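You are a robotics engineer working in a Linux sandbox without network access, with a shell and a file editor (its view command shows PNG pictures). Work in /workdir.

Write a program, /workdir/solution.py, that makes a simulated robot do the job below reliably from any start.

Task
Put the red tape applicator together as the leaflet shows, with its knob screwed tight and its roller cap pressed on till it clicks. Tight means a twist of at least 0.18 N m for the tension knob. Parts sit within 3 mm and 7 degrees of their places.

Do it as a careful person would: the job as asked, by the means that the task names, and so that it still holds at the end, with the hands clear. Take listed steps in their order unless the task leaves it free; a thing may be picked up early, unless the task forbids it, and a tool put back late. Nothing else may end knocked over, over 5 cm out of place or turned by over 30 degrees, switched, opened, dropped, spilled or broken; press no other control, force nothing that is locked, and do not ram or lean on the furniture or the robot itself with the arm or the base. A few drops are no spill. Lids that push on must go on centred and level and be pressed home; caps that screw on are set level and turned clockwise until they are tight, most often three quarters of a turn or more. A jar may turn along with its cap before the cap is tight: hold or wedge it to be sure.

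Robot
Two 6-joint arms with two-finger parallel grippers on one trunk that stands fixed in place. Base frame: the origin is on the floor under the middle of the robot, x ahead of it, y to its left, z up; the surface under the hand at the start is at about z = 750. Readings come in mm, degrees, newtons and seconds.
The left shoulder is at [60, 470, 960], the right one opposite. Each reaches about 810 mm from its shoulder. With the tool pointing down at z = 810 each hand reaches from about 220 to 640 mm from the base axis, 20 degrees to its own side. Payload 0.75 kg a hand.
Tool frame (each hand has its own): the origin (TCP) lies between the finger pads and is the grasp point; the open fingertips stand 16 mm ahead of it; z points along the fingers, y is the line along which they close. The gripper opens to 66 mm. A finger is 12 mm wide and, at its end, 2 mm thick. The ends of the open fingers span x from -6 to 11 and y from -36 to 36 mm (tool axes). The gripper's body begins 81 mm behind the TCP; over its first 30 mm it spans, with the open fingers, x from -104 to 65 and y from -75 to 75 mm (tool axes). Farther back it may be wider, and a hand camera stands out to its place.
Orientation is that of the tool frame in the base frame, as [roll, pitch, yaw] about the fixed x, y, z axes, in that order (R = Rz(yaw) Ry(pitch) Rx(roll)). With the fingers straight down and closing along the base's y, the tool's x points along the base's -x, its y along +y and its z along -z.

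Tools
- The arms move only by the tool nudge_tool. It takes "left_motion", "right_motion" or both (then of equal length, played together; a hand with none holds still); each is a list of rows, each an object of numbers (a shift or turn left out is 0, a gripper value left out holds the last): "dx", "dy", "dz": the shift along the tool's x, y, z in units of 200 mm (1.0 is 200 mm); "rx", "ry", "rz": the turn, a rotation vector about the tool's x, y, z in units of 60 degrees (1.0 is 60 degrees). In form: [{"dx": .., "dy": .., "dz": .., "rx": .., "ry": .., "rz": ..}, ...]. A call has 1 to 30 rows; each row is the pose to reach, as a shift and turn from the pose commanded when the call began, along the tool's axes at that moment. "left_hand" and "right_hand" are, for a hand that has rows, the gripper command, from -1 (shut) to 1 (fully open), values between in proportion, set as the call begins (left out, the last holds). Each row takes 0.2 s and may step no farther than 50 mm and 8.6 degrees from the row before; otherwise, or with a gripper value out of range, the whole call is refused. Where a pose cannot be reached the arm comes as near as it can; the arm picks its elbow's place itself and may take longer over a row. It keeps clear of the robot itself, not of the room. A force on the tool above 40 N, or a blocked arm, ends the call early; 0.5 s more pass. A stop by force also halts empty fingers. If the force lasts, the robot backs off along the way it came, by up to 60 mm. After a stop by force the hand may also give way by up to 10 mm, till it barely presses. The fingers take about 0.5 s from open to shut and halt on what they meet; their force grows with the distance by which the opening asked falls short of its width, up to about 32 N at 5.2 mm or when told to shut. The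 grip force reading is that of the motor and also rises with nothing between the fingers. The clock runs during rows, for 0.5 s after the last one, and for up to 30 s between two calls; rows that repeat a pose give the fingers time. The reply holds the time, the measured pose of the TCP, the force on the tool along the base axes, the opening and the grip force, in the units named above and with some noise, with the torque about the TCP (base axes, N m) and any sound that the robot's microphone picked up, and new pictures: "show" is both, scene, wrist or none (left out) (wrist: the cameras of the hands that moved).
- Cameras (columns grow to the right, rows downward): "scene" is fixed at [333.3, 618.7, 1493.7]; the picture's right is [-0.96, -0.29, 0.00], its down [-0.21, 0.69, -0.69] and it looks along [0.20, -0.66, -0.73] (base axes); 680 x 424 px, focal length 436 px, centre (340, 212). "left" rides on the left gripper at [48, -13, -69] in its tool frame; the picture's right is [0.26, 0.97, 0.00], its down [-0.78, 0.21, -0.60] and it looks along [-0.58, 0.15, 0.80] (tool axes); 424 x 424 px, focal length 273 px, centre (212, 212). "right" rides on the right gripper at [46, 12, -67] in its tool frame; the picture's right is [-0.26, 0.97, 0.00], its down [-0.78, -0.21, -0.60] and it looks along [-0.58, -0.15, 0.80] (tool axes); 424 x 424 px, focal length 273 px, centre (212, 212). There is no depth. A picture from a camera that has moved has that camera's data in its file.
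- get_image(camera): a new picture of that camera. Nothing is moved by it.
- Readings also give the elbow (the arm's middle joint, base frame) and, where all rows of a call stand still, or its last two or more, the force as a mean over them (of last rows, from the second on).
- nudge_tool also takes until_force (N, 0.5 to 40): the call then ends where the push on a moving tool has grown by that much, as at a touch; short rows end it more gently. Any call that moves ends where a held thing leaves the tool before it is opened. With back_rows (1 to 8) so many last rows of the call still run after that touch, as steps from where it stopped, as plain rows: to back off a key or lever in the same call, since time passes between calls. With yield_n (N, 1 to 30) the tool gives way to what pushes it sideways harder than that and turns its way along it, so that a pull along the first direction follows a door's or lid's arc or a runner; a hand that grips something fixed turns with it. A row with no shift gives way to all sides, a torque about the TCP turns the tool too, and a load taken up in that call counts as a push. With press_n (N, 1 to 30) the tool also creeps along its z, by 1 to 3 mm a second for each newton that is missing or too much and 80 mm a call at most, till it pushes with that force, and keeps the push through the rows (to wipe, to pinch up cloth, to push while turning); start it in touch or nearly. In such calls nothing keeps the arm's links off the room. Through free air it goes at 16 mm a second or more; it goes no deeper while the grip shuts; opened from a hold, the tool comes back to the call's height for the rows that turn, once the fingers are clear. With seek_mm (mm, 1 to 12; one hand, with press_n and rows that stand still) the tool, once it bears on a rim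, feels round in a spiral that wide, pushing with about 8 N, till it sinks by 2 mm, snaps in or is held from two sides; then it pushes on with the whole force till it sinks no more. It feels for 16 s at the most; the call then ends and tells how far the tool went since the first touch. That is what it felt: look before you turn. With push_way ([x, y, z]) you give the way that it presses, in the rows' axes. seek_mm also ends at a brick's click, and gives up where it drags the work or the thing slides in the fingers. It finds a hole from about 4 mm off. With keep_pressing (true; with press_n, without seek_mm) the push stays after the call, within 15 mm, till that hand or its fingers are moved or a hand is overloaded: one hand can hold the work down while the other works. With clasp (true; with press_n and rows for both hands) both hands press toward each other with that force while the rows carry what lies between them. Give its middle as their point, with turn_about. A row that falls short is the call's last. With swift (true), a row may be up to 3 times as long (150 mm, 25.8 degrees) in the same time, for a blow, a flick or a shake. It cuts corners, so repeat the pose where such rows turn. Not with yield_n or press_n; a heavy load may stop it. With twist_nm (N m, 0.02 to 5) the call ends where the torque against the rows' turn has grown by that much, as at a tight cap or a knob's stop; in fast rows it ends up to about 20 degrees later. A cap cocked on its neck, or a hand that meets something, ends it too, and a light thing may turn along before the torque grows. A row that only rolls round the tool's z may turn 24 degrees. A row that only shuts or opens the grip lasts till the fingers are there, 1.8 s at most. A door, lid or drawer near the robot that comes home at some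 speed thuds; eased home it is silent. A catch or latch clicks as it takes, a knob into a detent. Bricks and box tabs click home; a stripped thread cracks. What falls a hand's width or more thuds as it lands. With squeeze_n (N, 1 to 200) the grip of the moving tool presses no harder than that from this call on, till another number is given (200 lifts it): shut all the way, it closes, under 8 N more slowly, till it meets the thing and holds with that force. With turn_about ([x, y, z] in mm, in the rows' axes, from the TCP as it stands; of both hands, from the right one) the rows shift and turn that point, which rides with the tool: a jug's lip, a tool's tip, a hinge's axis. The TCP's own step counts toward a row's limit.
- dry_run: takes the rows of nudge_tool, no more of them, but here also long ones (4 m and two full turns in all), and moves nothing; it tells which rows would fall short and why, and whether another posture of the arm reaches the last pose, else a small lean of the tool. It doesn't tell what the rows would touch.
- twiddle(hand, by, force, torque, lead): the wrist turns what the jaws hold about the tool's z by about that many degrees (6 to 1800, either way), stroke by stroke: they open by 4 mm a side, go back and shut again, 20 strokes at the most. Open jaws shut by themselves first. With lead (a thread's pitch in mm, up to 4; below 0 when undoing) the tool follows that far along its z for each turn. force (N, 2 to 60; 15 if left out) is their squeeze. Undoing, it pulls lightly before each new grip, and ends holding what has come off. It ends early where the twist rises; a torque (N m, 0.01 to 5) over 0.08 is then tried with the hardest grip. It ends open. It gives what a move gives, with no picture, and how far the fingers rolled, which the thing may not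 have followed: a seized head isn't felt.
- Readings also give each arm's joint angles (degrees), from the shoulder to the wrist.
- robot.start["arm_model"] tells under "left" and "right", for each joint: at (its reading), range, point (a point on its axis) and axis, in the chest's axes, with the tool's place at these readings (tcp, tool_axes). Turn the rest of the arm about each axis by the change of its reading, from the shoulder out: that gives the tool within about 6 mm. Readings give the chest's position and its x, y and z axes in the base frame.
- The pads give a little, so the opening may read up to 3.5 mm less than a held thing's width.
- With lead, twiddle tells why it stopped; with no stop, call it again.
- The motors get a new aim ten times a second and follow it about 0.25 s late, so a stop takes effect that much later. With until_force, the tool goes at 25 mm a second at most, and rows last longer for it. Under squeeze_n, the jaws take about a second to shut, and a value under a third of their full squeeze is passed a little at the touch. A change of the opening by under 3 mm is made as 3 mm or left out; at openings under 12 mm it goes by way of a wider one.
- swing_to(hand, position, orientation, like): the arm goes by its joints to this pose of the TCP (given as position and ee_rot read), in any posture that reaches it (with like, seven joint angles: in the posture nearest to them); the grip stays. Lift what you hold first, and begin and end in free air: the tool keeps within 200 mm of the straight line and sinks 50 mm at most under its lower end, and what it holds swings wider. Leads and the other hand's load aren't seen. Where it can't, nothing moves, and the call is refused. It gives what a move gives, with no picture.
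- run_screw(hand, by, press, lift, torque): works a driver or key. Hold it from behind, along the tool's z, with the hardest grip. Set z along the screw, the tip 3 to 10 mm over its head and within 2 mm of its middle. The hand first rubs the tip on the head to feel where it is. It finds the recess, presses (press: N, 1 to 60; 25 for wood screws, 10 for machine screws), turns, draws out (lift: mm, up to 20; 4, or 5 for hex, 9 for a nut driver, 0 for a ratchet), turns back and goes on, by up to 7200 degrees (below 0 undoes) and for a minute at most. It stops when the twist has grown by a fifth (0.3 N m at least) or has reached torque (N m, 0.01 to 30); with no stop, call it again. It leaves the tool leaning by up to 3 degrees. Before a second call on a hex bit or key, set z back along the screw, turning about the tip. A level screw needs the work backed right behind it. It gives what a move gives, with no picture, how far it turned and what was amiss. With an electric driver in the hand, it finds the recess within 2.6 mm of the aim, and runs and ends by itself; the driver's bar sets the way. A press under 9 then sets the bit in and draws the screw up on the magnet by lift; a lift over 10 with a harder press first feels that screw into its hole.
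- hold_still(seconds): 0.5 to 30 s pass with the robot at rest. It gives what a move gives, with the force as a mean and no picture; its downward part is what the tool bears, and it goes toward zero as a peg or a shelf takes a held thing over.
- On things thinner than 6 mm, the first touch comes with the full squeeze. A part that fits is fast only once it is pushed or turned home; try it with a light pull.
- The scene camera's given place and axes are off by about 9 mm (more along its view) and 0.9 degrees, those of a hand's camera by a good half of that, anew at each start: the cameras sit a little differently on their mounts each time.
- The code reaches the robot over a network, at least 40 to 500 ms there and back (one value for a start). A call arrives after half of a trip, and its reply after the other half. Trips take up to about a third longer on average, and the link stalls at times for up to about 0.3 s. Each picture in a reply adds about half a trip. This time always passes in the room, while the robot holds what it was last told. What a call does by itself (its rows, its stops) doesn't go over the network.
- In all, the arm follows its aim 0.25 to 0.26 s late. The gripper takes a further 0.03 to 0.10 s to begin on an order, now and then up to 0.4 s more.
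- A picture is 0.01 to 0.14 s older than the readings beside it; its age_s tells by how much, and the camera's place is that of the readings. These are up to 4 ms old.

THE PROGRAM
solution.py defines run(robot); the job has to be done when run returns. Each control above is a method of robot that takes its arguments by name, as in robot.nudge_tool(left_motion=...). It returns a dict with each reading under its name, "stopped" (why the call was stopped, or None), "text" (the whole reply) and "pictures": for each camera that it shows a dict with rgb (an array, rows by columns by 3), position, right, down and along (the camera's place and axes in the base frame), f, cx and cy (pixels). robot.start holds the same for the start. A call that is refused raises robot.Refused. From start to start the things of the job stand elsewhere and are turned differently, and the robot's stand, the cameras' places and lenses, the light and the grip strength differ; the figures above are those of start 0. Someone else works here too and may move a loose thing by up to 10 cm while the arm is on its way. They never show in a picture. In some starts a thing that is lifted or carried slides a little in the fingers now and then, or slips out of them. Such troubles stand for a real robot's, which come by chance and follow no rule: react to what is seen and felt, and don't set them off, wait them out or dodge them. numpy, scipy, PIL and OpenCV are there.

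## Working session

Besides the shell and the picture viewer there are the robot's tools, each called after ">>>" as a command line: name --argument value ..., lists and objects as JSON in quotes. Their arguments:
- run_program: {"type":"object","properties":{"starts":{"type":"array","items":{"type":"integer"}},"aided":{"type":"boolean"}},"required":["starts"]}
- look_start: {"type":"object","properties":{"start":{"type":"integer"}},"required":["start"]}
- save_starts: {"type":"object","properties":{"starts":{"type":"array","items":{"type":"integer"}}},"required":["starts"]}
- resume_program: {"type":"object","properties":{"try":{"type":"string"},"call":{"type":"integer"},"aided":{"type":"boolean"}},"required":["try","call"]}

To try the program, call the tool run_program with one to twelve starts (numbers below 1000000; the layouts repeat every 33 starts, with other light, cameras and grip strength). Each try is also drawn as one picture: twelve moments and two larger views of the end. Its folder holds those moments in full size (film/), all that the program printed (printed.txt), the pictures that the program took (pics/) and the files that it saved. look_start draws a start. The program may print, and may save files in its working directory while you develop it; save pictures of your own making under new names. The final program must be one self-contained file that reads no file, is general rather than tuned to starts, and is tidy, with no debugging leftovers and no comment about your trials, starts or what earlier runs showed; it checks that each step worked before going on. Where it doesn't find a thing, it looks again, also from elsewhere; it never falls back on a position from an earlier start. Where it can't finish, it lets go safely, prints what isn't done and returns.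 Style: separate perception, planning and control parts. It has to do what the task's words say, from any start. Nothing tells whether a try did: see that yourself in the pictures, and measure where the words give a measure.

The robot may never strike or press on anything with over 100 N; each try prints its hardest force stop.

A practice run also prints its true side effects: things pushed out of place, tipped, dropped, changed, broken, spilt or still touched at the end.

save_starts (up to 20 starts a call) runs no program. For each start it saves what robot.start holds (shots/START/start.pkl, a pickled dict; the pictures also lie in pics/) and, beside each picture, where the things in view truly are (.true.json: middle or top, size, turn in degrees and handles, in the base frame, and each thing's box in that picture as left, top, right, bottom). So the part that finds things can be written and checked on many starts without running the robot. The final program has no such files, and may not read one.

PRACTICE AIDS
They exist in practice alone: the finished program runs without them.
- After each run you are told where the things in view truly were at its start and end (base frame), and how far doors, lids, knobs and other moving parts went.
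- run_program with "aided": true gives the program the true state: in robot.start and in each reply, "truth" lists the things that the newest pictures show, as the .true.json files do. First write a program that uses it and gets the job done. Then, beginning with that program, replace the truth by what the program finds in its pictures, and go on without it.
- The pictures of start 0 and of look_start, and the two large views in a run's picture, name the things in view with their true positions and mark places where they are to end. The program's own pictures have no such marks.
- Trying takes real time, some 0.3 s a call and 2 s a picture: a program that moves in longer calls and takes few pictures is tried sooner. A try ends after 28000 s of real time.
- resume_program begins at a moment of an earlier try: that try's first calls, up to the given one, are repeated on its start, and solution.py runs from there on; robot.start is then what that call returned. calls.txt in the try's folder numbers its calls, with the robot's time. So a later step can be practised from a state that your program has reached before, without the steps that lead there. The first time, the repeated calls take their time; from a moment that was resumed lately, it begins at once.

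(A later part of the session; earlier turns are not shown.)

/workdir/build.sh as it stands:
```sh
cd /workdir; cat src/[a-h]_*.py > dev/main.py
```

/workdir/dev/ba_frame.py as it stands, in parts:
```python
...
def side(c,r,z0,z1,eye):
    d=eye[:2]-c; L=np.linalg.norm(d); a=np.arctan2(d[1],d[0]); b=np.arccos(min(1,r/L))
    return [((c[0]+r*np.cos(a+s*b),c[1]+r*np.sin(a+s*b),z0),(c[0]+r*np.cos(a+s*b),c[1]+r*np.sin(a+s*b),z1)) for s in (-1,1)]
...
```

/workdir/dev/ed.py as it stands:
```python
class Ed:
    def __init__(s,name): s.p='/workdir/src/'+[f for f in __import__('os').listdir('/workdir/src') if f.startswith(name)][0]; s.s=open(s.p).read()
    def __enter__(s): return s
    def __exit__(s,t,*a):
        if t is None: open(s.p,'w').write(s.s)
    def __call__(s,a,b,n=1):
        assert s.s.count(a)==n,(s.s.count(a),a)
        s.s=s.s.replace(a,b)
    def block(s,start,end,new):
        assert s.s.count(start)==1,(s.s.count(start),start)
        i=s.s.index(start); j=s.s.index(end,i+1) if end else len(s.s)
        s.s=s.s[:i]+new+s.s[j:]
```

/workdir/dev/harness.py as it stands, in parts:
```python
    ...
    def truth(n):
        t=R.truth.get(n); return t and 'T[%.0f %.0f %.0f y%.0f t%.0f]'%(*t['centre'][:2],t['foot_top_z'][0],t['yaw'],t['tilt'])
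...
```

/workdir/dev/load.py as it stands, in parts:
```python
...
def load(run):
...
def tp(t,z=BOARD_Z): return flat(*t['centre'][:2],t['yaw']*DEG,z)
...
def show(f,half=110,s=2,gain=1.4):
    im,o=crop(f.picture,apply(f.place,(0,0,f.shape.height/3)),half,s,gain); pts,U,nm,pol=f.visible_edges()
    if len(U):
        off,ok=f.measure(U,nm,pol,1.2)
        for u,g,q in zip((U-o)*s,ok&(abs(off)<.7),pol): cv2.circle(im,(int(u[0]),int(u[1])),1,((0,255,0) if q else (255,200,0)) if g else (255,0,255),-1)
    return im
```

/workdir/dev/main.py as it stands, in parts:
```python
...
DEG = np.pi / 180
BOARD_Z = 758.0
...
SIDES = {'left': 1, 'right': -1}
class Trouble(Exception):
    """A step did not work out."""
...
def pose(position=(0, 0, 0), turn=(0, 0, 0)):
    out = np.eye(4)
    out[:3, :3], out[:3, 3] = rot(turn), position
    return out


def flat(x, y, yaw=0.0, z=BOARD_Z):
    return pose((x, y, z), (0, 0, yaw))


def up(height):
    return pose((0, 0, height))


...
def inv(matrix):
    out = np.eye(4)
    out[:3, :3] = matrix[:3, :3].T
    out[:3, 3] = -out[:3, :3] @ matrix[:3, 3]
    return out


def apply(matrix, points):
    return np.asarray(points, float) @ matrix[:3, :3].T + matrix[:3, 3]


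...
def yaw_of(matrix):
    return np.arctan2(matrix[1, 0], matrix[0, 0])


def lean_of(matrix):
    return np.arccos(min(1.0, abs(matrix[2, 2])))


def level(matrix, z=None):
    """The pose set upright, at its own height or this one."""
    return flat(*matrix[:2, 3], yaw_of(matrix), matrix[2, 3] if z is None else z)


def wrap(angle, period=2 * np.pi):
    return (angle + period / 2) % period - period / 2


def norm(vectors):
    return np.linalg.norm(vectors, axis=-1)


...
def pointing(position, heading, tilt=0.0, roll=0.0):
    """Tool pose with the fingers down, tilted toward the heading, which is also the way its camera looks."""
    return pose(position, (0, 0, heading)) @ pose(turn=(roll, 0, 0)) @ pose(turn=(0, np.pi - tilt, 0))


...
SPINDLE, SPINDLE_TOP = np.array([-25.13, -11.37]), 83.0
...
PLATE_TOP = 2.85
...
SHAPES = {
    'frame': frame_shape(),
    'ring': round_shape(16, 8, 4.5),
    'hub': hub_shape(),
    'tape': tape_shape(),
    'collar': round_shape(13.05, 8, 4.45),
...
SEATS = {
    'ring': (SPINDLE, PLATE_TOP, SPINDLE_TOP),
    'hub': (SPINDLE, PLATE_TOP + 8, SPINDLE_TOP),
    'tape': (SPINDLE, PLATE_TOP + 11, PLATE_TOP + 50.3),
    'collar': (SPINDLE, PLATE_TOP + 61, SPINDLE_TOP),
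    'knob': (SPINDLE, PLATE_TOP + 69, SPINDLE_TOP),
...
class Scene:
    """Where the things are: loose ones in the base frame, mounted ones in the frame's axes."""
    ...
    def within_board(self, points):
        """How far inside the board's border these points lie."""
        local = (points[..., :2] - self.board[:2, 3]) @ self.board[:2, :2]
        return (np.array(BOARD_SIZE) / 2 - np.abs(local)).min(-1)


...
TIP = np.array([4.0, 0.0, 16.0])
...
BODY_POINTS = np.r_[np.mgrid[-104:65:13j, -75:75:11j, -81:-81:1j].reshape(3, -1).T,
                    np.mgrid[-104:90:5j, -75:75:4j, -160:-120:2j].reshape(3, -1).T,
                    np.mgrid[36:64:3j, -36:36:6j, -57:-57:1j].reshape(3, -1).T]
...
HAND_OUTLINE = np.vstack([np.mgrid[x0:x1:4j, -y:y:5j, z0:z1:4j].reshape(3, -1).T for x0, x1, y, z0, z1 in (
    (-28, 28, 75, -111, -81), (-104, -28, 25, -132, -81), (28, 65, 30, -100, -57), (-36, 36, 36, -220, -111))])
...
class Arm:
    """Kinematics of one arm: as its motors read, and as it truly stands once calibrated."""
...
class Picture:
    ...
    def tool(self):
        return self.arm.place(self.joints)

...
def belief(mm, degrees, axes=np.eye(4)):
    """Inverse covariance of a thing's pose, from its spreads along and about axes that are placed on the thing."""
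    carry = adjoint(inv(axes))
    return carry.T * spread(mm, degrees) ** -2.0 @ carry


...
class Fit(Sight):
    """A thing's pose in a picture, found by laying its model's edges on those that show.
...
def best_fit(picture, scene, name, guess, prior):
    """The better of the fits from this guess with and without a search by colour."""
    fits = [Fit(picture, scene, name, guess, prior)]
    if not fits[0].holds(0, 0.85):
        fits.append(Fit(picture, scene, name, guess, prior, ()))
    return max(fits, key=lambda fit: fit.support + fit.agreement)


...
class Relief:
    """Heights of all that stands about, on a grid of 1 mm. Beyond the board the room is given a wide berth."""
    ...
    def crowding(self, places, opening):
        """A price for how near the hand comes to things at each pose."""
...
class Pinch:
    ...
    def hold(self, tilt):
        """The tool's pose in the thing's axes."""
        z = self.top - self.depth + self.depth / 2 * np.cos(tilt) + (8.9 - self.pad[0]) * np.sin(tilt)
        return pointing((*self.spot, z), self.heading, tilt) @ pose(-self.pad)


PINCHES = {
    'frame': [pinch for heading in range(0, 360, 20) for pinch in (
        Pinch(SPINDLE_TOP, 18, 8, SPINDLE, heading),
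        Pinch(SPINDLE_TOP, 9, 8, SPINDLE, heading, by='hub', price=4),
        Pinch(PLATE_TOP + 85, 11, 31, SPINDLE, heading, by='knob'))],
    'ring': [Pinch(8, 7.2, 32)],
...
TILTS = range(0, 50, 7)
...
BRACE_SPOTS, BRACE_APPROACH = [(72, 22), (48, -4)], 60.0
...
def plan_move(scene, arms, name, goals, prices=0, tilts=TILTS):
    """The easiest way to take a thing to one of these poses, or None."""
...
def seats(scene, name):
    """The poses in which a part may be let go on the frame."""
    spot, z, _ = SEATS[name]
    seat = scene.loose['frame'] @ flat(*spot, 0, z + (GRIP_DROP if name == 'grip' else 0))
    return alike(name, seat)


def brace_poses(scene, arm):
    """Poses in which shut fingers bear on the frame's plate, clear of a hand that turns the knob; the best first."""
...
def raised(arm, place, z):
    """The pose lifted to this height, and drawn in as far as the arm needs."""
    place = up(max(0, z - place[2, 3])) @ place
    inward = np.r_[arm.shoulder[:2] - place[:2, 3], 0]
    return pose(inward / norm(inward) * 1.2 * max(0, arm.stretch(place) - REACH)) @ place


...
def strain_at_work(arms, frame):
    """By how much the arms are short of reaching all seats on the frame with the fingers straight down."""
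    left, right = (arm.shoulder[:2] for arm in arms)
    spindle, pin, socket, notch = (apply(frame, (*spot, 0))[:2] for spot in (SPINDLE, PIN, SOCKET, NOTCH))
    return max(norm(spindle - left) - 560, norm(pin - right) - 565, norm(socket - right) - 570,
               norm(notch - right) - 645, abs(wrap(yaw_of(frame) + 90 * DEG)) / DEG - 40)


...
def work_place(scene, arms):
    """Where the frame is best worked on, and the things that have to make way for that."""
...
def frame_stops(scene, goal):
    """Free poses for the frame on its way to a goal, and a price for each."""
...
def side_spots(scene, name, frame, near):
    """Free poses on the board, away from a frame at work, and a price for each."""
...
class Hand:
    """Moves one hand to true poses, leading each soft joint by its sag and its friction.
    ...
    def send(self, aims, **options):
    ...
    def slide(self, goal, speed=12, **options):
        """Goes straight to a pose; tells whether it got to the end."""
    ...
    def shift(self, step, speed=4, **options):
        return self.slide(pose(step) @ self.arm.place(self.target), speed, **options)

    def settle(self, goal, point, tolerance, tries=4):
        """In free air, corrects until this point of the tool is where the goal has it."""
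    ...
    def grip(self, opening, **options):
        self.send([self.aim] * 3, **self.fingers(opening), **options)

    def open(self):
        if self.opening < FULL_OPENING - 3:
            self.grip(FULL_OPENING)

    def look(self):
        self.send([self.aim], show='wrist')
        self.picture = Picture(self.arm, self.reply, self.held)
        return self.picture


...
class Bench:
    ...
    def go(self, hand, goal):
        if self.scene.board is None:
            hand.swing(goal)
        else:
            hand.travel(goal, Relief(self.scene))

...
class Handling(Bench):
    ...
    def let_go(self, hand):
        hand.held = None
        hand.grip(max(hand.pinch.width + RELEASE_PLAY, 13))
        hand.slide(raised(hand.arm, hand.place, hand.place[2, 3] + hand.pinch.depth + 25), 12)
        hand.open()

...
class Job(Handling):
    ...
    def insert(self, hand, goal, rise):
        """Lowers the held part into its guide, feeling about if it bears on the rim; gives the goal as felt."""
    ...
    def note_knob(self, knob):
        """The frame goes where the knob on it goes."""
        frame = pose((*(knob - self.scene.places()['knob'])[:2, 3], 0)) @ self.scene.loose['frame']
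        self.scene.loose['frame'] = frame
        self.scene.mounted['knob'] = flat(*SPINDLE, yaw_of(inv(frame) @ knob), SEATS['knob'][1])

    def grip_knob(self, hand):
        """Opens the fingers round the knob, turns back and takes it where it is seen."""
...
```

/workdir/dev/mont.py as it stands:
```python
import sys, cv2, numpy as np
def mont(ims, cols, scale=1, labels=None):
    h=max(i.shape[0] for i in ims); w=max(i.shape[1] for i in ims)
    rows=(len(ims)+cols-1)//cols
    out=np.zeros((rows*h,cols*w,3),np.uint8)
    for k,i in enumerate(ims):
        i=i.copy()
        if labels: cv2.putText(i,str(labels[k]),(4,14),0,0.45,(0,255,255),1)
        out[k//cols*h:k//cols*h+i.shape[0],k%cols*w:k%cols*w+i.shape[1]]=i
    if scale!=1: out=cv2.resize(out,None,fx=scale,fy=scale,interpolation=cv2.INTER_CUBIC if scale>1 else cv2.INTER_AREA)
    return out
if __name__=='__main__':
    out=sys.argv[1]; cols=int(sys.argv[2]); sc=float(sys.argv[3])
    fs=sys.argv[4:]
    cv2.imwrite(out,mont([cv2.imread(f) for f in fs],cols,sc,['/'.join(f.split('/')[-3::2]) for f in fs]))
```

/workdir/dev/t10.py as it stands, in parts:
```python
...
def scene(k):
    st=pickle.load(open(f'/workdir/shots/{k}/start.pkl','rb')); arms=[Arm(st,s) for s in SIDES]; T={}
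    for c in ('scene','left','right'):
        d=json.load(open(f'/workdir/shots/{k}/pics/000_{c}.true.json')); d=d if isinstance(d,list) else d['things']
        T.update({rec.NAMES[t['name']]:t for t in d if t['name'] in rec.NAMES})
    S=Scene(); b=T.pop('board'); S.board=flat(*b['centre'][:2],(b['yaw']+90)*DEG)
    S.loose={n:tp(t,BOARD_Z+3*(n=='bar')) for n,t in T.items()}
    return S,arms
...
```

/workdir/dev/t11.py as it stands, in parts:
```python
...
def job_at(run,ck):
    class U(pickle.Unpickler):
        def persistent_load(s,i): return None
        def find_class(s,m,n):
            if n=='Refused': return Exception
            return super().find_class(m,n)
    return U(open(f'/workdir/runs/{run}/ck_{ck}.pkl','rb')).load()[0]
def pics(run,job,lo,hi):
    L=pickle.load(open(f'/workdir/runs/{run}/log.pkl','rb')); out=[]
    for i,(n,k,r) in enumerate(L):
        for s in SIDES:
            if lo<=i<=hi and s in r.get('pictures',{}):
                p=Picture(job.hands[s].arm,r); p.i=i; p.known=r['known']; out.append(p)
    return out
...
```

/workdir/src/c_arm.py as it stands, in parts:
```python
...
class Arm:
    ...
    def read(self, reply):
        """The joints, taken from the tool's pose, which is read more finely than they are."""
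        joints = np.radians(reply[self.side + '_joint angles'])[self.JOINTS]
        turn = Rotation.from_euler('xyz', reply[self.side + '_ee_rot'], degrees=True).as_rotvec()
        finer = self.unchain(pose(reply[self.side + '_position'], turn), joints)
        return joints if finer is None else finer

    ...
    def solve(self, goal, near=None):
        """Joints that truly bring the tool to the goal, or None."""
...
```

```bash
cd /workdir/dev && cat t8.py load.py; ls ../shots | wc -l
```

```text
# planner on the true layouts
from load import *
import json, rec
for k in (0,8,12,13,14,21,24,25):
    st=pickle.load(open(f'/workdir/shots/{k}/start.pkl','rb')); arms=[Arm(st,s) for s in SIDES]; T={}
    for c in ('scene','left','right'):
        d=json.load(open(f'/workdir/shots/{k}/pics/000_{c}.true.json')); d=d if isinstance(d,list) else d['things']
        T.update({rec.NAMES[t['name']]:t for t in d if t['name'] in rec.NAMES})
    S=Scene(); b=T.pop('board'); S.board=flat(*b['centre'][:2],(b['yaw']+90)*DEG)
    S.loose={n:tp(t,BOARD_Z+3*(n=='bar')) for n,t in T.items()}
    if 'holder' not in S.loose: S.loose['holder']=S.board@flat(60,-235,-90*DEG,0)
    t0=time.time(); o=[]
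    say=lambda n,m: o.append('%s:%s'%(n[:2],'NONE' if m is None else '%s%d/%.0f'%(m.arm.side[0],round(lean_of(m.hold)/DEG),m.price)))
    def aside(n,W):
        m=plan_move(S,arms,n,*side_spots(S,n,W)); say(n.upper(),m)
        if m: S.loose[n]=m.goal
    W,names=work_place(S,arms)
    for n in names: aside(n,W)
    for _ in range(2):
        if plan_move(S,arms,'frame',W[None]) is None:
            m=plan_move(S,arms,'frame',*frame_stops(S,W)); say('FR',m)
            if m: S.loose['frame']=m.goal
    say('fr',plan_move(S,arms,'frame',W[None])); S.loose['frame']=W
    for n in SEATS:
        if n not in S.loose: continue
        pl=lambda: plan_move(S,arms,n,seats(S,n),0,(0,) if n=='knob' else TILTS)
        if pl() is None: aside(n,W)
        m=pl()
        if m is None or m.price>(6 if n=='grip' else 3): say(n,m)
        S.loose.pop(n); S.mounted[n]=flat(*SEATS[n][0],0,SEATS[n][1])
    print(k,W[:2,3].astype(int),round(yaw_of(W)/DEG),'%.0f'%strain_at_work(arms,W),' '.join(o))
import os,sys,pickle,time; sys.path.insert(0,'/workdir/dev')
from main import *
from mont import mont
np.set_printoptions(precision=2,suppress=True,linewidth=170)
def load(run):
    L=pickle.load(open(f'/workdir/runs/{run}/log.pkl','rb')); f=f'/workdir/runs/{run}/cal.pkl'
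    arms={s:Arm(L[0][2],s) for s in SIDES}
    P=[]
    for i,(n,k,r) in enumerate(L):
        for s in SIDES:
            if s in r.get('pictures',{}):
                p=Picture(arms[s],r); p.tag=r.get('tag',''); p.known=r['known']; p.i=i; P.append(p)
    if not os.path.exists(f):
        c=Calibration(arms.values())
        for a in arms.values(): a.mount=fit_mount(Picture(a,L[0][2]))[0]
        for p in P:
            if p.tag in('survey','cal'):
                ft=find_frame(p)
                if ft: c.add(ft)
        pickle.dump({s:(a.errors,a.mount) for s,a in arms.items()},open(f,'wb'))
    cal=pickle.load(open(f,'rb'))
    for s,a in arms.items(): a.errors,a.mount=cal[s]
    for s,a in arms.items(): a.board_tone=board_tone([p for p in P if p.tag=='survey' and p.arm is a])
    # gauge: truth -> calibrated world, from the frame
    p=[p for p in P if p.tag=='cal'][-1]; ft=find_frame(p); G=np.eye(4)
    if ft: G=flat(*ft.place[:2,3],yaw_of(ft.place))@inv(tp(p.known['frame']))
    G[:3,:3]=np.eye(3) if ft is None else rot((0,0,0)); 
    if ft: G[:2,3]=ft.place[:2,3]-p.known['frame']['centre'][:2]
    for p in P: p.at={n:G@tp(t,BOARD_Z+(3 if n=='bar' else 0)) for n,t in p.known.items()}
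    return P
def tp(t,z=BOARD_Z): return flat(*t['centre'][:2],t['yaw']*DEG,z)
def crop(p,pt,half=60,s=3,gain=1.3):
    u=p.project(apply(inv(p.camera()),pt)); x,y=np.clip(u.astype(int)-half,0,424-2*half)
    im=cv2.resize(np.clip(p.raw[y:y+2*half,x:x+2*half,::-1]*gain,0,255).astype(np.uint8),None,fx=s,fy=s,interpolation=cv2.INTER_CUBIC)
    return im,np.array([x,y])

def show(f,half=110,s=2,gain=1.4):
    im,o=crop(f.picture,apply(f.place,(0,0,f.shape.height/3)),half,s,gain); pts,U,nm,pol=f.visible_edges()
    if len(U):
        off,ok=f.measure(U,nm,pol,1.2)
        for u,g,q in zip((U-o)*s,ok&(abs(off)<.7),pol): cv2.circle(im,(int(u[0]),int(u[1])),1,((0,255,0) if q else (255,200,0)) if g else (255,0,255),-1)
    return im
40
```

```bash
cd /workdir && python3 - <<'E'
import sys; sys.path.insert(0,'dev')
from ed import Ed
with Ed('e') as r:
    r.block('def brace_poses(','def raised(','''def brace_pose(scene, arm):
    """A pose in which shut fingers bear on the frame's plate, clear of a hand that turns the knob, or None."""
    frame, relief, options = scene.loose['frame'], Relief(scene), []
    places = np.array([
        frame @ pointing((*BRACE_SPOT, PLATE_TOP + 3), heading * DEG, tilt * DEG) @ flat(0, 0, roll * DEG, 0) @ pose(-TIP)
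        for heading, tilt, roll in product(range(150, 221, 10), range(15, 36, 5), range(90, 271, 15))])
    points = np.array([apply(inv(frame @ flat(*SPINDLE, 0, SPINDLE_TOP)) @ place, HAND_OUTLINE) for place in places])
    room = (norm(points[..., :2]) - np.interp(points[..., 2], *KNOB_HAND_SWEEP)).min(1)
    prices = np.maximum(40 - room, 0) / 4 + relief.crowding(places, 0, HAND_OUTLINE)
    for index in np.flatnonzero((room > 10) & np.isfinite(prices)):
        joints = arm.solve(places[index])
        if joints is not None and joints[4] > 20 * DEG:
            options.append((prices[index] + joints[3] ** 2 + (joints[5] / 2) ** 2, places[index]))
            log('   brace', options[-1][0], room[index], joints / DEG) if options[-1][0] <= min(o[0] for o in options) else 0  #D
    return min(options, key=lambda option: option[0], default=(0, None))[1]


''')
    r("BRACE_SPOTS, BRACE_APPROACH = [(72, 22), (48, -4)], 60.0\n","""BRACE_SPOT = (73, 22)
# Heights over the spindle's top, and how far the hand that turns the knob reaches out at each.
KNOB_HAND_SWEEP = (-10, 55, 70, 80), (38, 72, 75, 110)
""")
    r("def crowding(self, places, opening):","def crowding(self, places, opening, body=BODY_POINTS):")
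    r("(BODY_POINTS, 10, 4, np.inf), (BODY_POINTS, 20, 10, 2)","(body, 10, 4, np.inf), (body, 20, 10, 2)")
with Ed('c') as r:
    r("np.mgrid[x0:x1:4j, -y:y:5j, z0:z1:4j]","np.mgrid[x0:x1:5j, -y:y:9j, z0:z1:3j]")
E
sh build.sh; cd dev; cat > t8.py <<'E'
# planner on the true layouts
from load import *
import json, rec, main
last=[None]; main.log=lambda *a: last.__setitem__(0,a)
for k in (map(int,sys.argv[1:]) if len(sys.argv)>1 else range(33)):
    st=pickle.load(open(f'/workdir/shots/{k}/start.pkl','rb')); arms=[Arm(st,s) for s in SIDES]; T={}
    for c in ('scene','left','right'):
        d=json.load(open(f'/workdir/shots/{k}/pics/000_{c}.true.json')); d=d if isinstance(d,list) else d['things']
        T.update({rec.NAMES[t['name']]:t for t in d if t['name'] in rec.NAMES})
    S=Scene(); b=T.pop('board'); S.board=flat(*b['centre'][:2],(b['yaw']+90)*DEG)
    S.loose={n:tp(t,BOARD_Z+3*(n=='bar')) for n,t in T.items()}
    if 'holder' not in S.loose: S.loose['holder']=S.board@flat(60,-235,-90*DEG,0)
    t0=time.time(); o=[]
    say=lambda n,m: o.append('%s:%s'%(n[:2],'NONE' if m is None else '%s%d/%.0f'%(m.arm.side[0],round(lean_of(m.hold)/DEG),m.price)))
    def aside(n,W):
        m=plan_move(S,arms,n,*side_spots(S,n,W,S.loose[n][:2,3])); say(n.upper(),m)
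        if m: S.loose[n]=m.goal
    W,names=work_place(S,arms)
    for n in names: aside(n,W)
    for _ in range(2):
        if plan_move(S,arms,'frame',W[None]) is None:
            m=plan_move(S,arms,'frame',*frame_stops(S,W)); say('FR',m)
            if m: S.loose['frame']=m.goal
    say('fr',plan_move(S,arms,'frame',W[None])); S.loose['frame']=W
    for n in SEATS:
        if n in S.loose:
            pl=lambda: plan_move(S,arms,n,seats(S,n),0,(0,) if n=='knob' else TILTS)
            if pl() is None: aside(n,W)
            m=pl()
            if m is None or m.price>(6 if n=='grip' else 3): say(n,m)
            S.loose.pop(n)
        S.mounted[n]=flat(*SEATS[n][0],0,SEATS[n][1])
        if n=='knob':
            last[0]=None; brace_pose(S,arms[1]); o.append('B:'+('NONE' if last[0] is None else '%.0f/%.0f'%last[0][1:3]))
    print(k,W[:2,3].astype(int),round(yaw_of(W)/DEG),'%.0f'%strain_at_work(arms,W),'in%.0f'%S.within_board(apply(W,SHAPES['frame'].underside)).min(),' '.join(o))
E
time OMP_NUM_THREADS=1 python3 t8.py
```

```text
0 [390  10] -90 -16 in-1 RI:l0/0 CO:l7/3 FR:r35/10 fr:l14/7 hu:l14/3 KN:l7/4 B:3/36
1 [320  30] -90 -39 in29 fr:l21/5 B:2/42
2 [380 -10] -90 -10 in89 KN:l14/4 fr:r7/1 B:2/39
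3 [380   0] -90 -19 in89 fr:l0/0 KN:l21/7 B:3/36
4 [380   0] -105 -16 in84 fr:l28/6 B:5/41
5 [320  10] -90 -40 in29 fr:r14/7 B:5/30
6 [340 -20] -120 -10 in9 CA:r0/1 fr:l28/6 B:7/33
7 [370 -10] -90 -16 in73 KN:l0/1 fr:r14/7 B:2/39
8 [390  10] -105 -18 in7 RI:l7/3 HU:r7/26 KN:l0/1 FR:r35/10 fr:l14/6 B:3/42
9 [320   0] -90 -40 in29 KN:l0/1 fr:l0/0 B:4/38
10 [400  20] -120 -10 in46 fr:l0/3 B:6/38
11 [320 -40] -90 -15 in29 CA:r0/0 fr:r14/3 B:4/34
12 [390  10] -120 -10 in8 KN:l7/2 FR:l35/9 fr:l14/6 B:4/38 ro:r35/6
13 [350 -20] -90 -18 in12 HU:l0/1 fr:r0/1 ri:l28/5 co:l42/6 KN:r42/9 B:2/39
14 [390  10] -105 -19 in7 RI:l0/2 fr:l28/4 B:5/30 CA:NONE ca:NONE ba:r14/4
15 [400  10] -90 -10 in96 fr:l21/5 B:3/33
16 [350 -20] -90 -18 in7 RI:l0/1 KN:l14/3 fr:r35/6 B:2/42
17 [320 -40] -90 -15 in29 CO:l0/1 fr:r0/0 B:3/42
18 [320 -40] -120 -10 in44 KN:l0/1 fr:r21/3 B:8/33
19 [320 -30] -90 -24 in29 GR:r0/1 fr:l0/0 ri:l21/3 B:5/42
20 [380   0] -90 -19 in101 fr:l0/1 B:5/25 ca:r7/4
21 [390  20] -120 -10 in14 KN:l0/0 FR:l42/12 fr:l14/2 ri:l21/4 B:4/38
22 [380  50] -120 -10 in103 CO:l0/1 fr:l0/0 B:7/35
23 [350 -20] -90 -18 in11 fr:l7/4 B:2/39 ro:r21/3
24 [350 -10] -90 -27 in8 fr:r0/1 co:l42/6 KN:l21/5 B:6/34
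25 [320 -40] -90 -15 in29 fr:l0/0 B:3/42 gr:r42/9
26 [350  40] -90 -14 in9 KN:l0/1 fr:l28/5 B:2/39
27 [390  10] -90 -16 in99 KN:l7/2 fr:l21/3 B:5/30
28 [380   0] -120 -10 in4 CO:l0/0 RO:r0/0 fr:l35/6 B:6/28 GR:NONE gr:NONE
29 [400  20] -120 -10 in68 RI:l0/1 fr:r21/3 hu:l28/5 B:4/38
30 [340 -30] -105 -13 in7 fr:l0/3 B:6/29 ro:r21/5
31 [340  60] -120 -10 in14 KN:l0/1 fr:l0/3 B:4/30
32 [330 -30] -90 -19 in15 CA:r0/1 fr:l0/4 B:4/42 ro:r21/4
real	1m9.386s
user	1m5.475s
sys	0m3.748s
```

```bash
cd /workdir && python3 - <<'E'
import sys; sys.path.insert(0,'dev')
from ed import Ed
with Ed('e') as r:
    r("BRACE_SPOT = (73, 22)","BRACE_SPOT, BRACE_APPROACH = (70, 23), np.array([70, 0, 60])")
    r("    prices = np.maximum(40 - room, 0) / 4 + relief.crowding(places, 0, HAND_OUTLINE)\n",
      "    prices = np.maximum(40 - room, 0) / 4\n    for share in (0, 0.2, 0.5):\n        prices += relief.crowding(pose(frame[:3, :3] @ BRACE_APPROACH * share) @ places, 0, HAND_OUTLINE)\n")
with Ed('g') as r:
    r('''    def screw(self, hand):''','''    def steady(self, hand):
        """Presses the frame to the board with shut fingers, beside the socket that would turn against them."""
        place, back = brace_pose(self.scene, hand.arm), self.scene.loose['frame'][:3, :3] @ BRACE_APPROACH
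        if place is None:
            raise Trouble('there is no room to hold the frame')
        hand.grip(0)
        self.go(hand, pose(back) @ place)
        hand.slide(pose(0.1 * back) @ place, 10)
        hand.settle(pose(0.1 * back) @ place, TIP, 1.5)
        hand.slide(place, 4)
        for _ in range(5):
            if hand.place[2, 3] - hand.arm.place(hand.target)[2, 3] < 6:
                hand.shift((0, 0, -4))
        log('  braced', apply(inv(self.scene.loose['frame']) @ hand.place, TIP), hand.place[:3, 3] - hand.arm.place(hand.target)[:3, 3], hand.reply[hand.side + '_wrist_force'])  #D
        return pose(back) @ place

    def screw(self, hand):''')
E
sh build.sh; cat > dev/exp.py <<'E'
def experiment(job,main,depth,xoff,push):
    from main import np,up,pose,DEG,level,inv,best_fit,Scene,belief,alike,wrap,yaw_of,BOARD_Z,flat
    log=main.log; hand=job.hands['left']; drag=np.median(job.knob_drags); log('drag',drag,job.knob_drags,hand.joints/DEG)
    job.note_knob(hand.place@hand.held[1]); log(job.scene.loose['frame'][:2,3],yaw_of(job.scene.loose['frame'])/DEG,main.truth('frame'))
    right=job.hands['right']; back=job.steady(right)
    hand.send([hand.aim],show='both'); log(main.truth('frame'))
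    hand.held=None; job.knob_turns=6
    hand.hold=up(11-depth)@hand.hold@pose((xoff,0,0)); hand.pinch.width=29.5; main.Hand.check_grip=lambda s:None
    job.grip_knob(hand); hand.shift((0,0,4-push)); seated=0; T=[]
    while hand.target[5]>-140*DEG and seated<22:
        seated+=(hand.torque-drag>.1 or seated>0)
        hand.roll((-3 if seated else -8)*DEG,4*DEG)
        if seated: log('t',hand.joints[5]/DEG,hand.torque-drag,(hand.place@hand.held[1])[2,3],hand.opening,hand.reply['left_wrist_force'][2])
    hand.send([hand.aim],show='both'); log(main.truth('knob'),main.truth('frame'))
    job.let_go(hand); right.slide(back,10); hand.look(); log(main.truth('knob'),main.truth('frame'))
E
echo "019_start5 353 experiment 11 0 3" > resume.txt
```

```text
(no output)
```

>>> resume_program --try "019_start5" --call 353 --aided true

```text
start 5: the program ran to its end; ended at 839 s after 13 calls; force stops 1, the hardest at 48 N; side effects: hd frame is still touched; picture: runs/021_start5/film.png
truly, at the start (base frame, mm): applicator frame middle [506.0, -49.0, 799.0], turned 92.0 degrees; brake ring middle [492.0, 246.0, 762.0], turned -42.0 degrees; tape hub middle [461.0, 129.0, 784.0], turned 61.0 degrees; parcel tape middle [309.0, 328.0, 782.0], turned -161.0 degrees; pressure collar middle [410.0, 37.0, 762.0], turned 165.0 degrees; press roller middle [297.0, -231.0, 785.0], turned 60.0 degrees; tear bar middle [463.0, -255.0, 792.0], turned -90.0 degrees; palm grip middle [340.0, -129.0, 779.0], turned -34.0 degrees; tension knob middle [265.0, 209.0, 766.0], turned 51.0 degrees; roller cap middle [410.0, -150.0, 765.0], turned -156.0 degrees; applicator board middle [405.0, -20.0, 754.0], turned -90.0 degrees; slotted holder middle [465.0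, -255.0, 768.0], turned -90.0 degrees
truly, at the end (base frame, mm): applicator frame middle [313.0, 6.0, 799.0], turned -94.0 degrees; tape hub middle [303.0, 32.0, 795.0], turned 91.0 degrees; parcel tape middle [302.0, 31.0, 796.0], turned 179.0 degrees; pressure collar middle [303.0, 32.0, 826.0], turned 144.0 degrees; press roller middle [297.0, -231.0, 785.0], turned 60.0 degrees; tear bar middle [464.0, -255.0, 792.0], turned -90.0 degrees; palm grip middle [340.0, -129.0, 779.0], turned -34.0 degrees; tension knob middle [303.0, 32.0, 838.0], turned 20.0 degrees; roller cap middle [410.0, -150.0, 765.0], turned -156.0 degrees; applicator board middle [405.0, -20.0, 754.0], turned -90.0 degrees; slotted holder middle [465.0, -255.0, 768.0], turned -90.0 degrees; applicator leaflet middle [736.0, 122.0, 883.0], turned -86.0 degrees
```

```bash
cd /workdir && cat runs/021*/out.txt | cut -c1-170; ls runs/021*/pics
```

```text
353 drag 0.14 (0.12 0.13 0.20 0.11 0.13 0.16 0.15 0.19) [61.1 37.2 75.1 0.2 66.9 -138.6]
353 [319.7 4.3] -93.21 T[310 -3 758 y-102 t0]
353    brace 19.43 12.04 [48.2 34.6 101.6 30.0 34.7 46.5]
356    settle [-9.1 5.0 -8.9]
357    settle [-11.1 3.8 -8.9]
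358    settle [-13.1 2.1 -8.6]
359    stopped: stopped in row 4 (right hand): the force on the tool passed its limit at 48 N (the readings are from after the stop); the commanded pose is now the measur
359    settle [-13.7 -1.7 -10.9]
361   braced [69.0 39.4 21.4] [15.2 -1.0 15.2] (-4.40 -9.20 13.70)
362 T[312 5 758 y-95 t0]
366    knob [-0.0 0.1 -0.1] -1.24 0.09 0.17 T[303 32 830 y20 t0] T[313 6 758 y-94 t0]
Traceback (most recent call last):
  File "solution.py", line 33, in run
    import exp; return getattr(exp,f[2])(job,main,*map(float,f[3:]))
                       ~~~~~~~~~~~~~~~~~^^^^^^^^^^^^^^^^^^^^^^^^^^^^
  File "/workdir/dev/exp.py", line 9, in experiment
    job.grip_knob(hand); hand.shift((0,0,4-push)); seated=0; T=[]
    ~~~~~~~~~~~~~^^^^^^
  File "/workdir/dev/main.py", line 1686, in grip_knob
    raise Trouble('the knob is not where it was')
main.Trouble: the knob is not where it was

366 end t 838.50
412_left.json
412_left.png
412_scene.json
412_scene.png
416_left.json
416_left.png
```

```bash
cd /workdir && python3 - <<'E'
import cv2,numpy as np,glob
a=cv2.imread('runs/021_start5/pics/412_scene.png'); b=cv2.imread('runs/021_start5/pics/416_left.png')
f=sorted(glob.glob('runs/021_start5/film/*'))[-1]; c=cv2.imread(f); print(f,c.shape)
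im=np.hstack([cv2.resize(a[60:272,300:540],None,fx=2,fy=2,interpolation=cv2.INTER_CUBIC),b,cv2.resize(c[0:212,270:510],None,fx=2,fy=2,interpolation=cv2.INTER_CUBIC)]); im=(255*(im/255.)**0.6).astype(np.uint8)
cv2.imwrite('v/a.png',im)
E
```

```text
runs/021_start5/film/11_839s.png (400, 640, 3)
```

View /workdir/v/a.png

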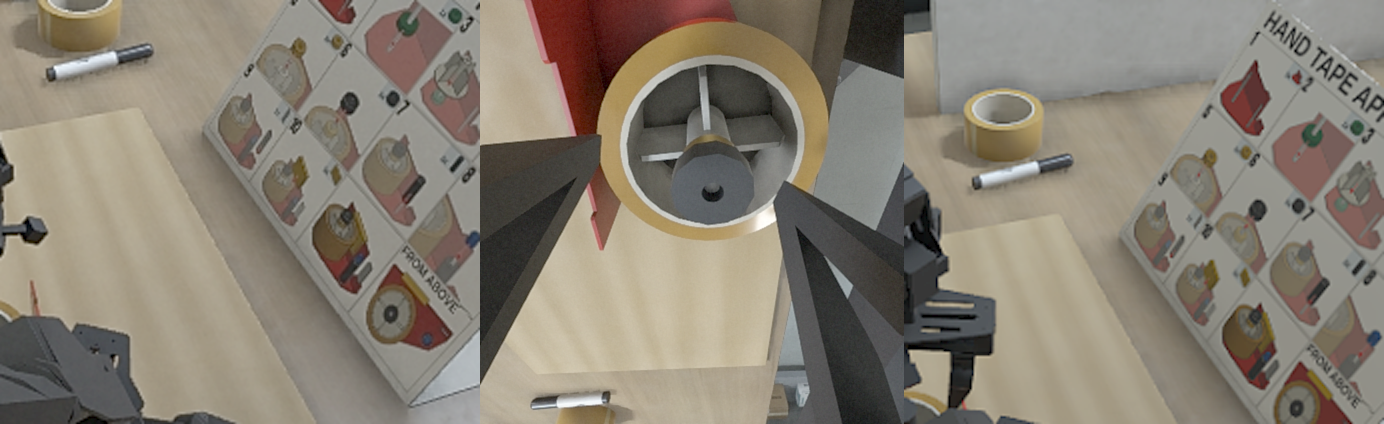

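```bash
cd /workdir/dev && cat > t14.py <<'E'
from t11 import *
import glob,re
hold=PINCHES['knob'][0].hold(0); ims=[]
for run in ['018_start0','019_start1','019_start3','019_start4','019_start5']:
    cks=sorted(int(re.findall(r'ck_(\d+)',f)[0]) for f in glob.glob(f'/workdir/runs/{run}/ck_*.pkl'))
    job=job_at(run,[c for c in cks if c>150][0])
    L=[l.split() for l in open(f'/workdir/runs/{run}/out.txt') if re.match(r'\d+    knob ',l)]
    P={p.i:p for p in pics(run,job,150,500)}
    for l in L[:8]:
        p=P[int(l[0])]; knob=level(p.tool()@inv(hold)); knob[2,3]=BOARD_Z+72+(knob[2,3]-BOARD_Z-72).clip(0,8)
        tape=flat(*knob[:2,3],0,BOARD_Z+SEATS['tape'][1])
        ft=best_fit(p,Scene(),'tape',tape,belief((5,5,1.5),(0.5,0.5,1)))
        d=apply(ft.place,(0,0,48))-apply(tape,(0,0,48))
        f0=best_fit(p,Scene(),'knob',knob,belief((4,4,1),(0.5,0.5,6)))
        fs=[]
        for yaw in (0,10,-10):
            g=pose(d)@knob@flat(0,0,yaw*DEG,0); f=Fit.__new__(Fit)
            lk=main.likeness; main.likeness=lambda *a:None
            fs.append(Fit(p,Scene(),'knob',g,belief((1,1,2),(0.5,0.5,6)),(5,4,3))); main.likeness=lk
        f=max(fs,key=lambda f:f.support+f.agreement)
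        print(run[4:],l[0],'tape',d.round(1),round(ft.support,2),round(ft.agreement,2),'old',(f0.place-knob)[:3,3].round(1),round(f0.support,2),round(f0.agreement,2),'new',(f.place[:3,3]-knob[:3,3]-d).round(1),round(wrap(yaw_of(f.place)-yaw_of(knob))/DEG),round(f.support,2),round(f.agreement,2))
        if l in (L[1],L[5]): ims.append(show(f,70,2,1.3))
cv2.imwrite('../v/a.png',np.vstack([np.hstack(ims[:5]),np.hstack(ims[5:10])]))
E
OMP_NUM_THREADS=1 python3 t14.py
```

```text
start0 300 tape [-3.4 -2.2  0.4] 0.97 0.93 old [-2.  -2.5 -0.6] 0.89 0.83 new [ 1.4 -0.4 -0.9] 1 0.89 0.83
start0 311 tape [-1.1  2.4  0.3] 0.99 0.96 old [-2.3  2.  -1.5] 0.55 0.53 new [-1.4 -0.3 -1.8] -1 0.86 0.82
start0 320 tape [-3.8 -0.3  0. ] 1.0 0.95 old [-2.1 -1.   0.1] 0.15 0.15 new [-1.2 -0.3 -0.3] 2 0.88 0.83
start0 330 tape [-3.9 -0.   0.1] 0.99 0.97 old [-2.4 -1.5  0.4] 0.2 0.15 new [-1.1 -0.4 -2. ] 0 0.87 0.83
start0 340 tape [-2.   1.   0.1] 0.98 0.96 old [-2.9  0.7 -3.3] 0.88 0.83 new [-0.9 -0.3 -3.5] 0 0.87 0.82
start0 350 tape [ 0.1 -2.6  0.2] 0.98 0.97 old [-1.1 -2.9  1.9] 0.86 0.82 new [-1.2 -0.3  1.8] 1 0.86 0.82
start0 359 tape [-3.4  1.3  0.2] 0.99 0.97 old [-0.9  1.  -0.7] 0.13 0.13 new [-1.2 -0.3  1.1] 0 0.85 0.82
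start0 367 tape [-2.9  0.8  0.2] 0.99 0.96 old [-0.   0.3 -0.4] 0.13 0.13 new [-1.2 -0.1  0.9] 3 0.87 0.81
start1 224 tape [-0.7 -0.4  0.3] 0.99 0.9 old [-1.8  0.3  0.7] 0.95 0.84 new [-1.1  0.7  0.4] 2 0.95 0.84
start1 233 tape [ 0.2 -1.1  0.2] 0.99 0.9 old [-0.9 -0.3  0.2] 0.96 0.86 new [-1.2  0.7 -0. ] 1 0.95 0.85
start1 242 tape [-0.1 -0.   0.3] 0.99 0.91 old [-1.4  0.7  0.1] 0.89 0.8 new [-1.3  0.7 -0.3] 3 0.9 0.8
start1 250 tape [0.9 0.1 0.2] 0.99 0.91 old [-0.4  0.9  2. ] 0.93 0.83 new [-1.2  0.8  1.8] -1 0.91 0.81
start1 262 tape [-3.6  0.6  0.3] 0.99 0.93 old [-1.9  1.   0.6] 0.15 0.14 new [-0.6  0.7  0.7] 2 0.89 0.8
start1 271 tape [-2.5 -0.6  0.5] 0.98 0.94 old [-2.7  0.3  0.4] 0.83 0.79 new [-0.3  0.9  0. ] -1 0.86 0.81
start1 281 tape [-0.6  0.3  0.4] 0.98 0.96 old [-0.9  1.3 -0.4] 0.83 0.78 new [-0.3  0.9 -0.9] 3 0.84 0.78
start1 289 tape [-1.4 -0.3  0.4] 0.99 0.99 old [-1.8  0.6 -1.9] 0.91 0.84 new [-0.4  0.9 -2.4] 0 0.88 0.82
start3 222 tape [-4.1  2.8 -0.1] 1.0 0.91 old [-3.1  1.1  0.8] 0.35 0.26 new [ 0.7  0.2 -0.7] -1 0.94 0.85
start3 231 tape [-1.8  0.2 -0. ] 0.99 0.9 old [-0.9  0.4  0.2] 0.96 0.83 new [0.9 0.2 0.2] 2 0.95 0.82
start3 242 tape [-2.4 -2.8 -0.2] 0.99 0.91 old [-1.2 -2.7  0.8] 0.91 0.82 new [1.2 0.1 1. ] -1 0.89 0.81
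start3 254 tape [-2.8  1.7 -0.1] 0.99 0.92 old [-2.   1.2 -2.8] 0.56 0.55 new [ 0.8 -0.  -3.3] 0 0.88 0.79
start3 265 tape [-2.3 -3.2  0. ] 1.0 0.91 old [-1.6 -3.   1.7] 0.88 0.78 new [0.7 0.2 1.6] 1 0.88 0.78
start3 274 tape [-2.1 -0.5  0. ] 0.99 0.92 old [-1.4 -0.3 -1.1] 0.92 0.81 new [ 0.7  0.1 -1.2] 0 0.91 0.8
start3 282 tape [-2.   0.   0.3] 0.99 0.95 old [-1.4  0.4 -1.2] 0.93 0.82 new [ 0.6  0.3 -1.5] 2 0.94 0.83
start3 290 tape [-3.7 -0.3 -0.1] 0.99 0.94 old [-2.8 -0.1  1. ] 0.89 0.77 new [0.9 0.2 1.1] 2 0.9 0.78
start4 217 tape [-0.6 -1.5  0.1] 0.8 0.8 old [-1.2 -1.2 -0.4] 0.78 0.77 new [-0.7  0.4 -0.6] -2 0.83 0.83
start4 229 tape [-0.  -1.6  0.1] 0.86 0.83 old [-0.6 -1.1  1. ] 0.84 0.83 new [-0.6  0.4  1. ] 1 0.84 0.83
start4 239 tape [-0.4 -0.1  0.3] 0.86 0.83 old [-0.9  0.5  1. ] 0.77 0.79 new [-0.6  0.4  1. ] 1 0.84 0.84
start4 250 tape [-1.7  0.4  0. ] 0.85 0.86 old [-0.3 -0.1 -0.9] 0.25 0.24 new [-0.5  0.5 -3.4] 2 0.92 0.88
start4 260 tape [-0.1  0.3 -0.1] 0.87 0.87 old [-0.9  0.9 -1.7] 0.92 0.86 new [-0.8  0.6 -1.6] -1 0.91 0.88
start4 270 tape [ 0.4 -1.1  0.6] 0.92 0.93 old [-0.4 -0.7 -0.9] 0.94 0.89 new [-0.8  0.5 -1.5] 2 0.95 0.9
start4 280 tape [0.2 0.5 0.4] 0.86 0.89 old [-0.5  1.  -1.7] 0.94 0.88 new [-0.8  0.5 -2.2] 0 0.94 0.88
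start4 290 tape [-0.1 -1.6  0.5] 0.92 0.93 old [-0.4 -0.4  0.3] 0.29 0.24 new [-1.   0.6 -0.3] 1 0.83 0.8
start5 244 tape [-1.2 -1.5  0.4] 0.98 0.89 old [-0.2 -0.4 -0.3] 0.87 0.74 new [ 1.   1.1 -0.6] 2 0.86 0.74
start5 254 tape [-3.7  0.9  0.2] 0.99 0.91 old [-3.1  0.3  0.8] 0.37 0.31 new [ 1.1  1.1 -1.5] 0 0.93 0.87
start5 264 tape [-2.3 -1.5  0.3] 0.98 0.9 old [-1.2 -0.4 -1.3] 0.87 0.77 new [ 1.   1.2 -1.6] 5 0.86 0.78
start5 275 tape [-4.1 -0.3  0.3] 0.99 0.9 old [-2.3 -0.2  2.5] 0.31 0.26 new [1.  1.2 1.2] 0 0.85 0.77
start5 285 tape [-3.2  0.8  0.4] 1.0 0.93 old [-1.7 -0.1 -0.3] 0.25 0.23 new [ 0.8  1.2 -3.1] 5 0.86 0.83
start5 294 tape [-1.8 -3.4  0. ] 0.99 0.93 old [-1.1 -2.1  1.7] 0.91 0.85 new [0.7 1.2 1.8] 1 0.93 0.87
start5 304 tape [-4.8  1.1  0.4] 0.99 0.95 old [-1.2  0.3 -0.8] 0.23 0.2 new [ 0.9  1.2 -4.2] 0 0.77 0.72
start5 316 tape [-3.6 -0.1  0.4] 1.0 0.95 old [-2.   1.4 -2.1] 0.3 0.37 new [ 1.1  1.3 -2.2] 1 0.94 0.88
```

View /workdir/v/a.png

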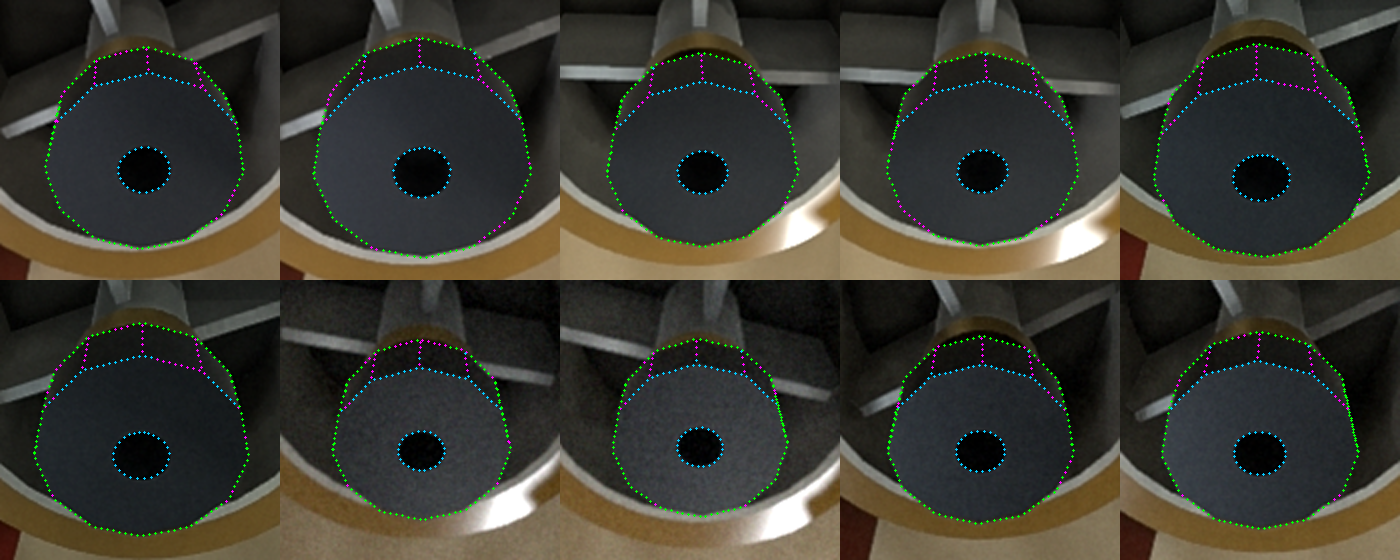

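```bash
cd /workdir && python3 - <<'E'
import re,numpy as np,glob
A=[];B=[]
for f in ['018_start0','019_start1','019_start3','019_start4','019_start5']:
    prev=None
    L=open(f'runs/{f}/out.txt').read().splitlines()
    for i,l in enumerate(L):
        m=re.match(r'(\d+) +settle \[(.*)\]',l)
        if m:
            v=np.array(m[2].split(),float); n=np.linalg.norm(v)
            second=prev is not None and int(m[1])==prev[0]+1 and prev[2]==i-1
            (B if second else A).append(n)
            if n>(3.5 if second else 7): print(f,l,second,prev and round(prev[1],1), L[i+1][:50])
            prev=(int(m[1]),n,i)
print(np.percentile(A,[50,90,99,100]),np.percentile(B,[50,90,99,100]),len(A),len(B))
E
```

```text
018_start0 342    settle [1.5 -2.3 2.9] True 4.8 343    settle [0.5 -0.0 0.4]
018_start0 469    settle [-3.1 -1.1 -1.4] True 3.4 471   gripped [-0.3 0.2 2.4] 14.00
019_start3 183    settle [1.2 -2.0 4.4] True 2.3 184    settle [-1.5 1.7 -0.6]
019_start3 292    settle [-0.4 3.3 -2.1] True 1.8 293    settle [0.7 -0.7 1.6]
019_start5 233    settle [-0.6 -2.1 2.9] True 2.1 234    settle [-0.5 -0.3 0.8]
[1.64012195 2.99999136 5.22481411 5.59464029] [1.29614814 2.40533544 3.61488294 4.97995984] 149 329
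```

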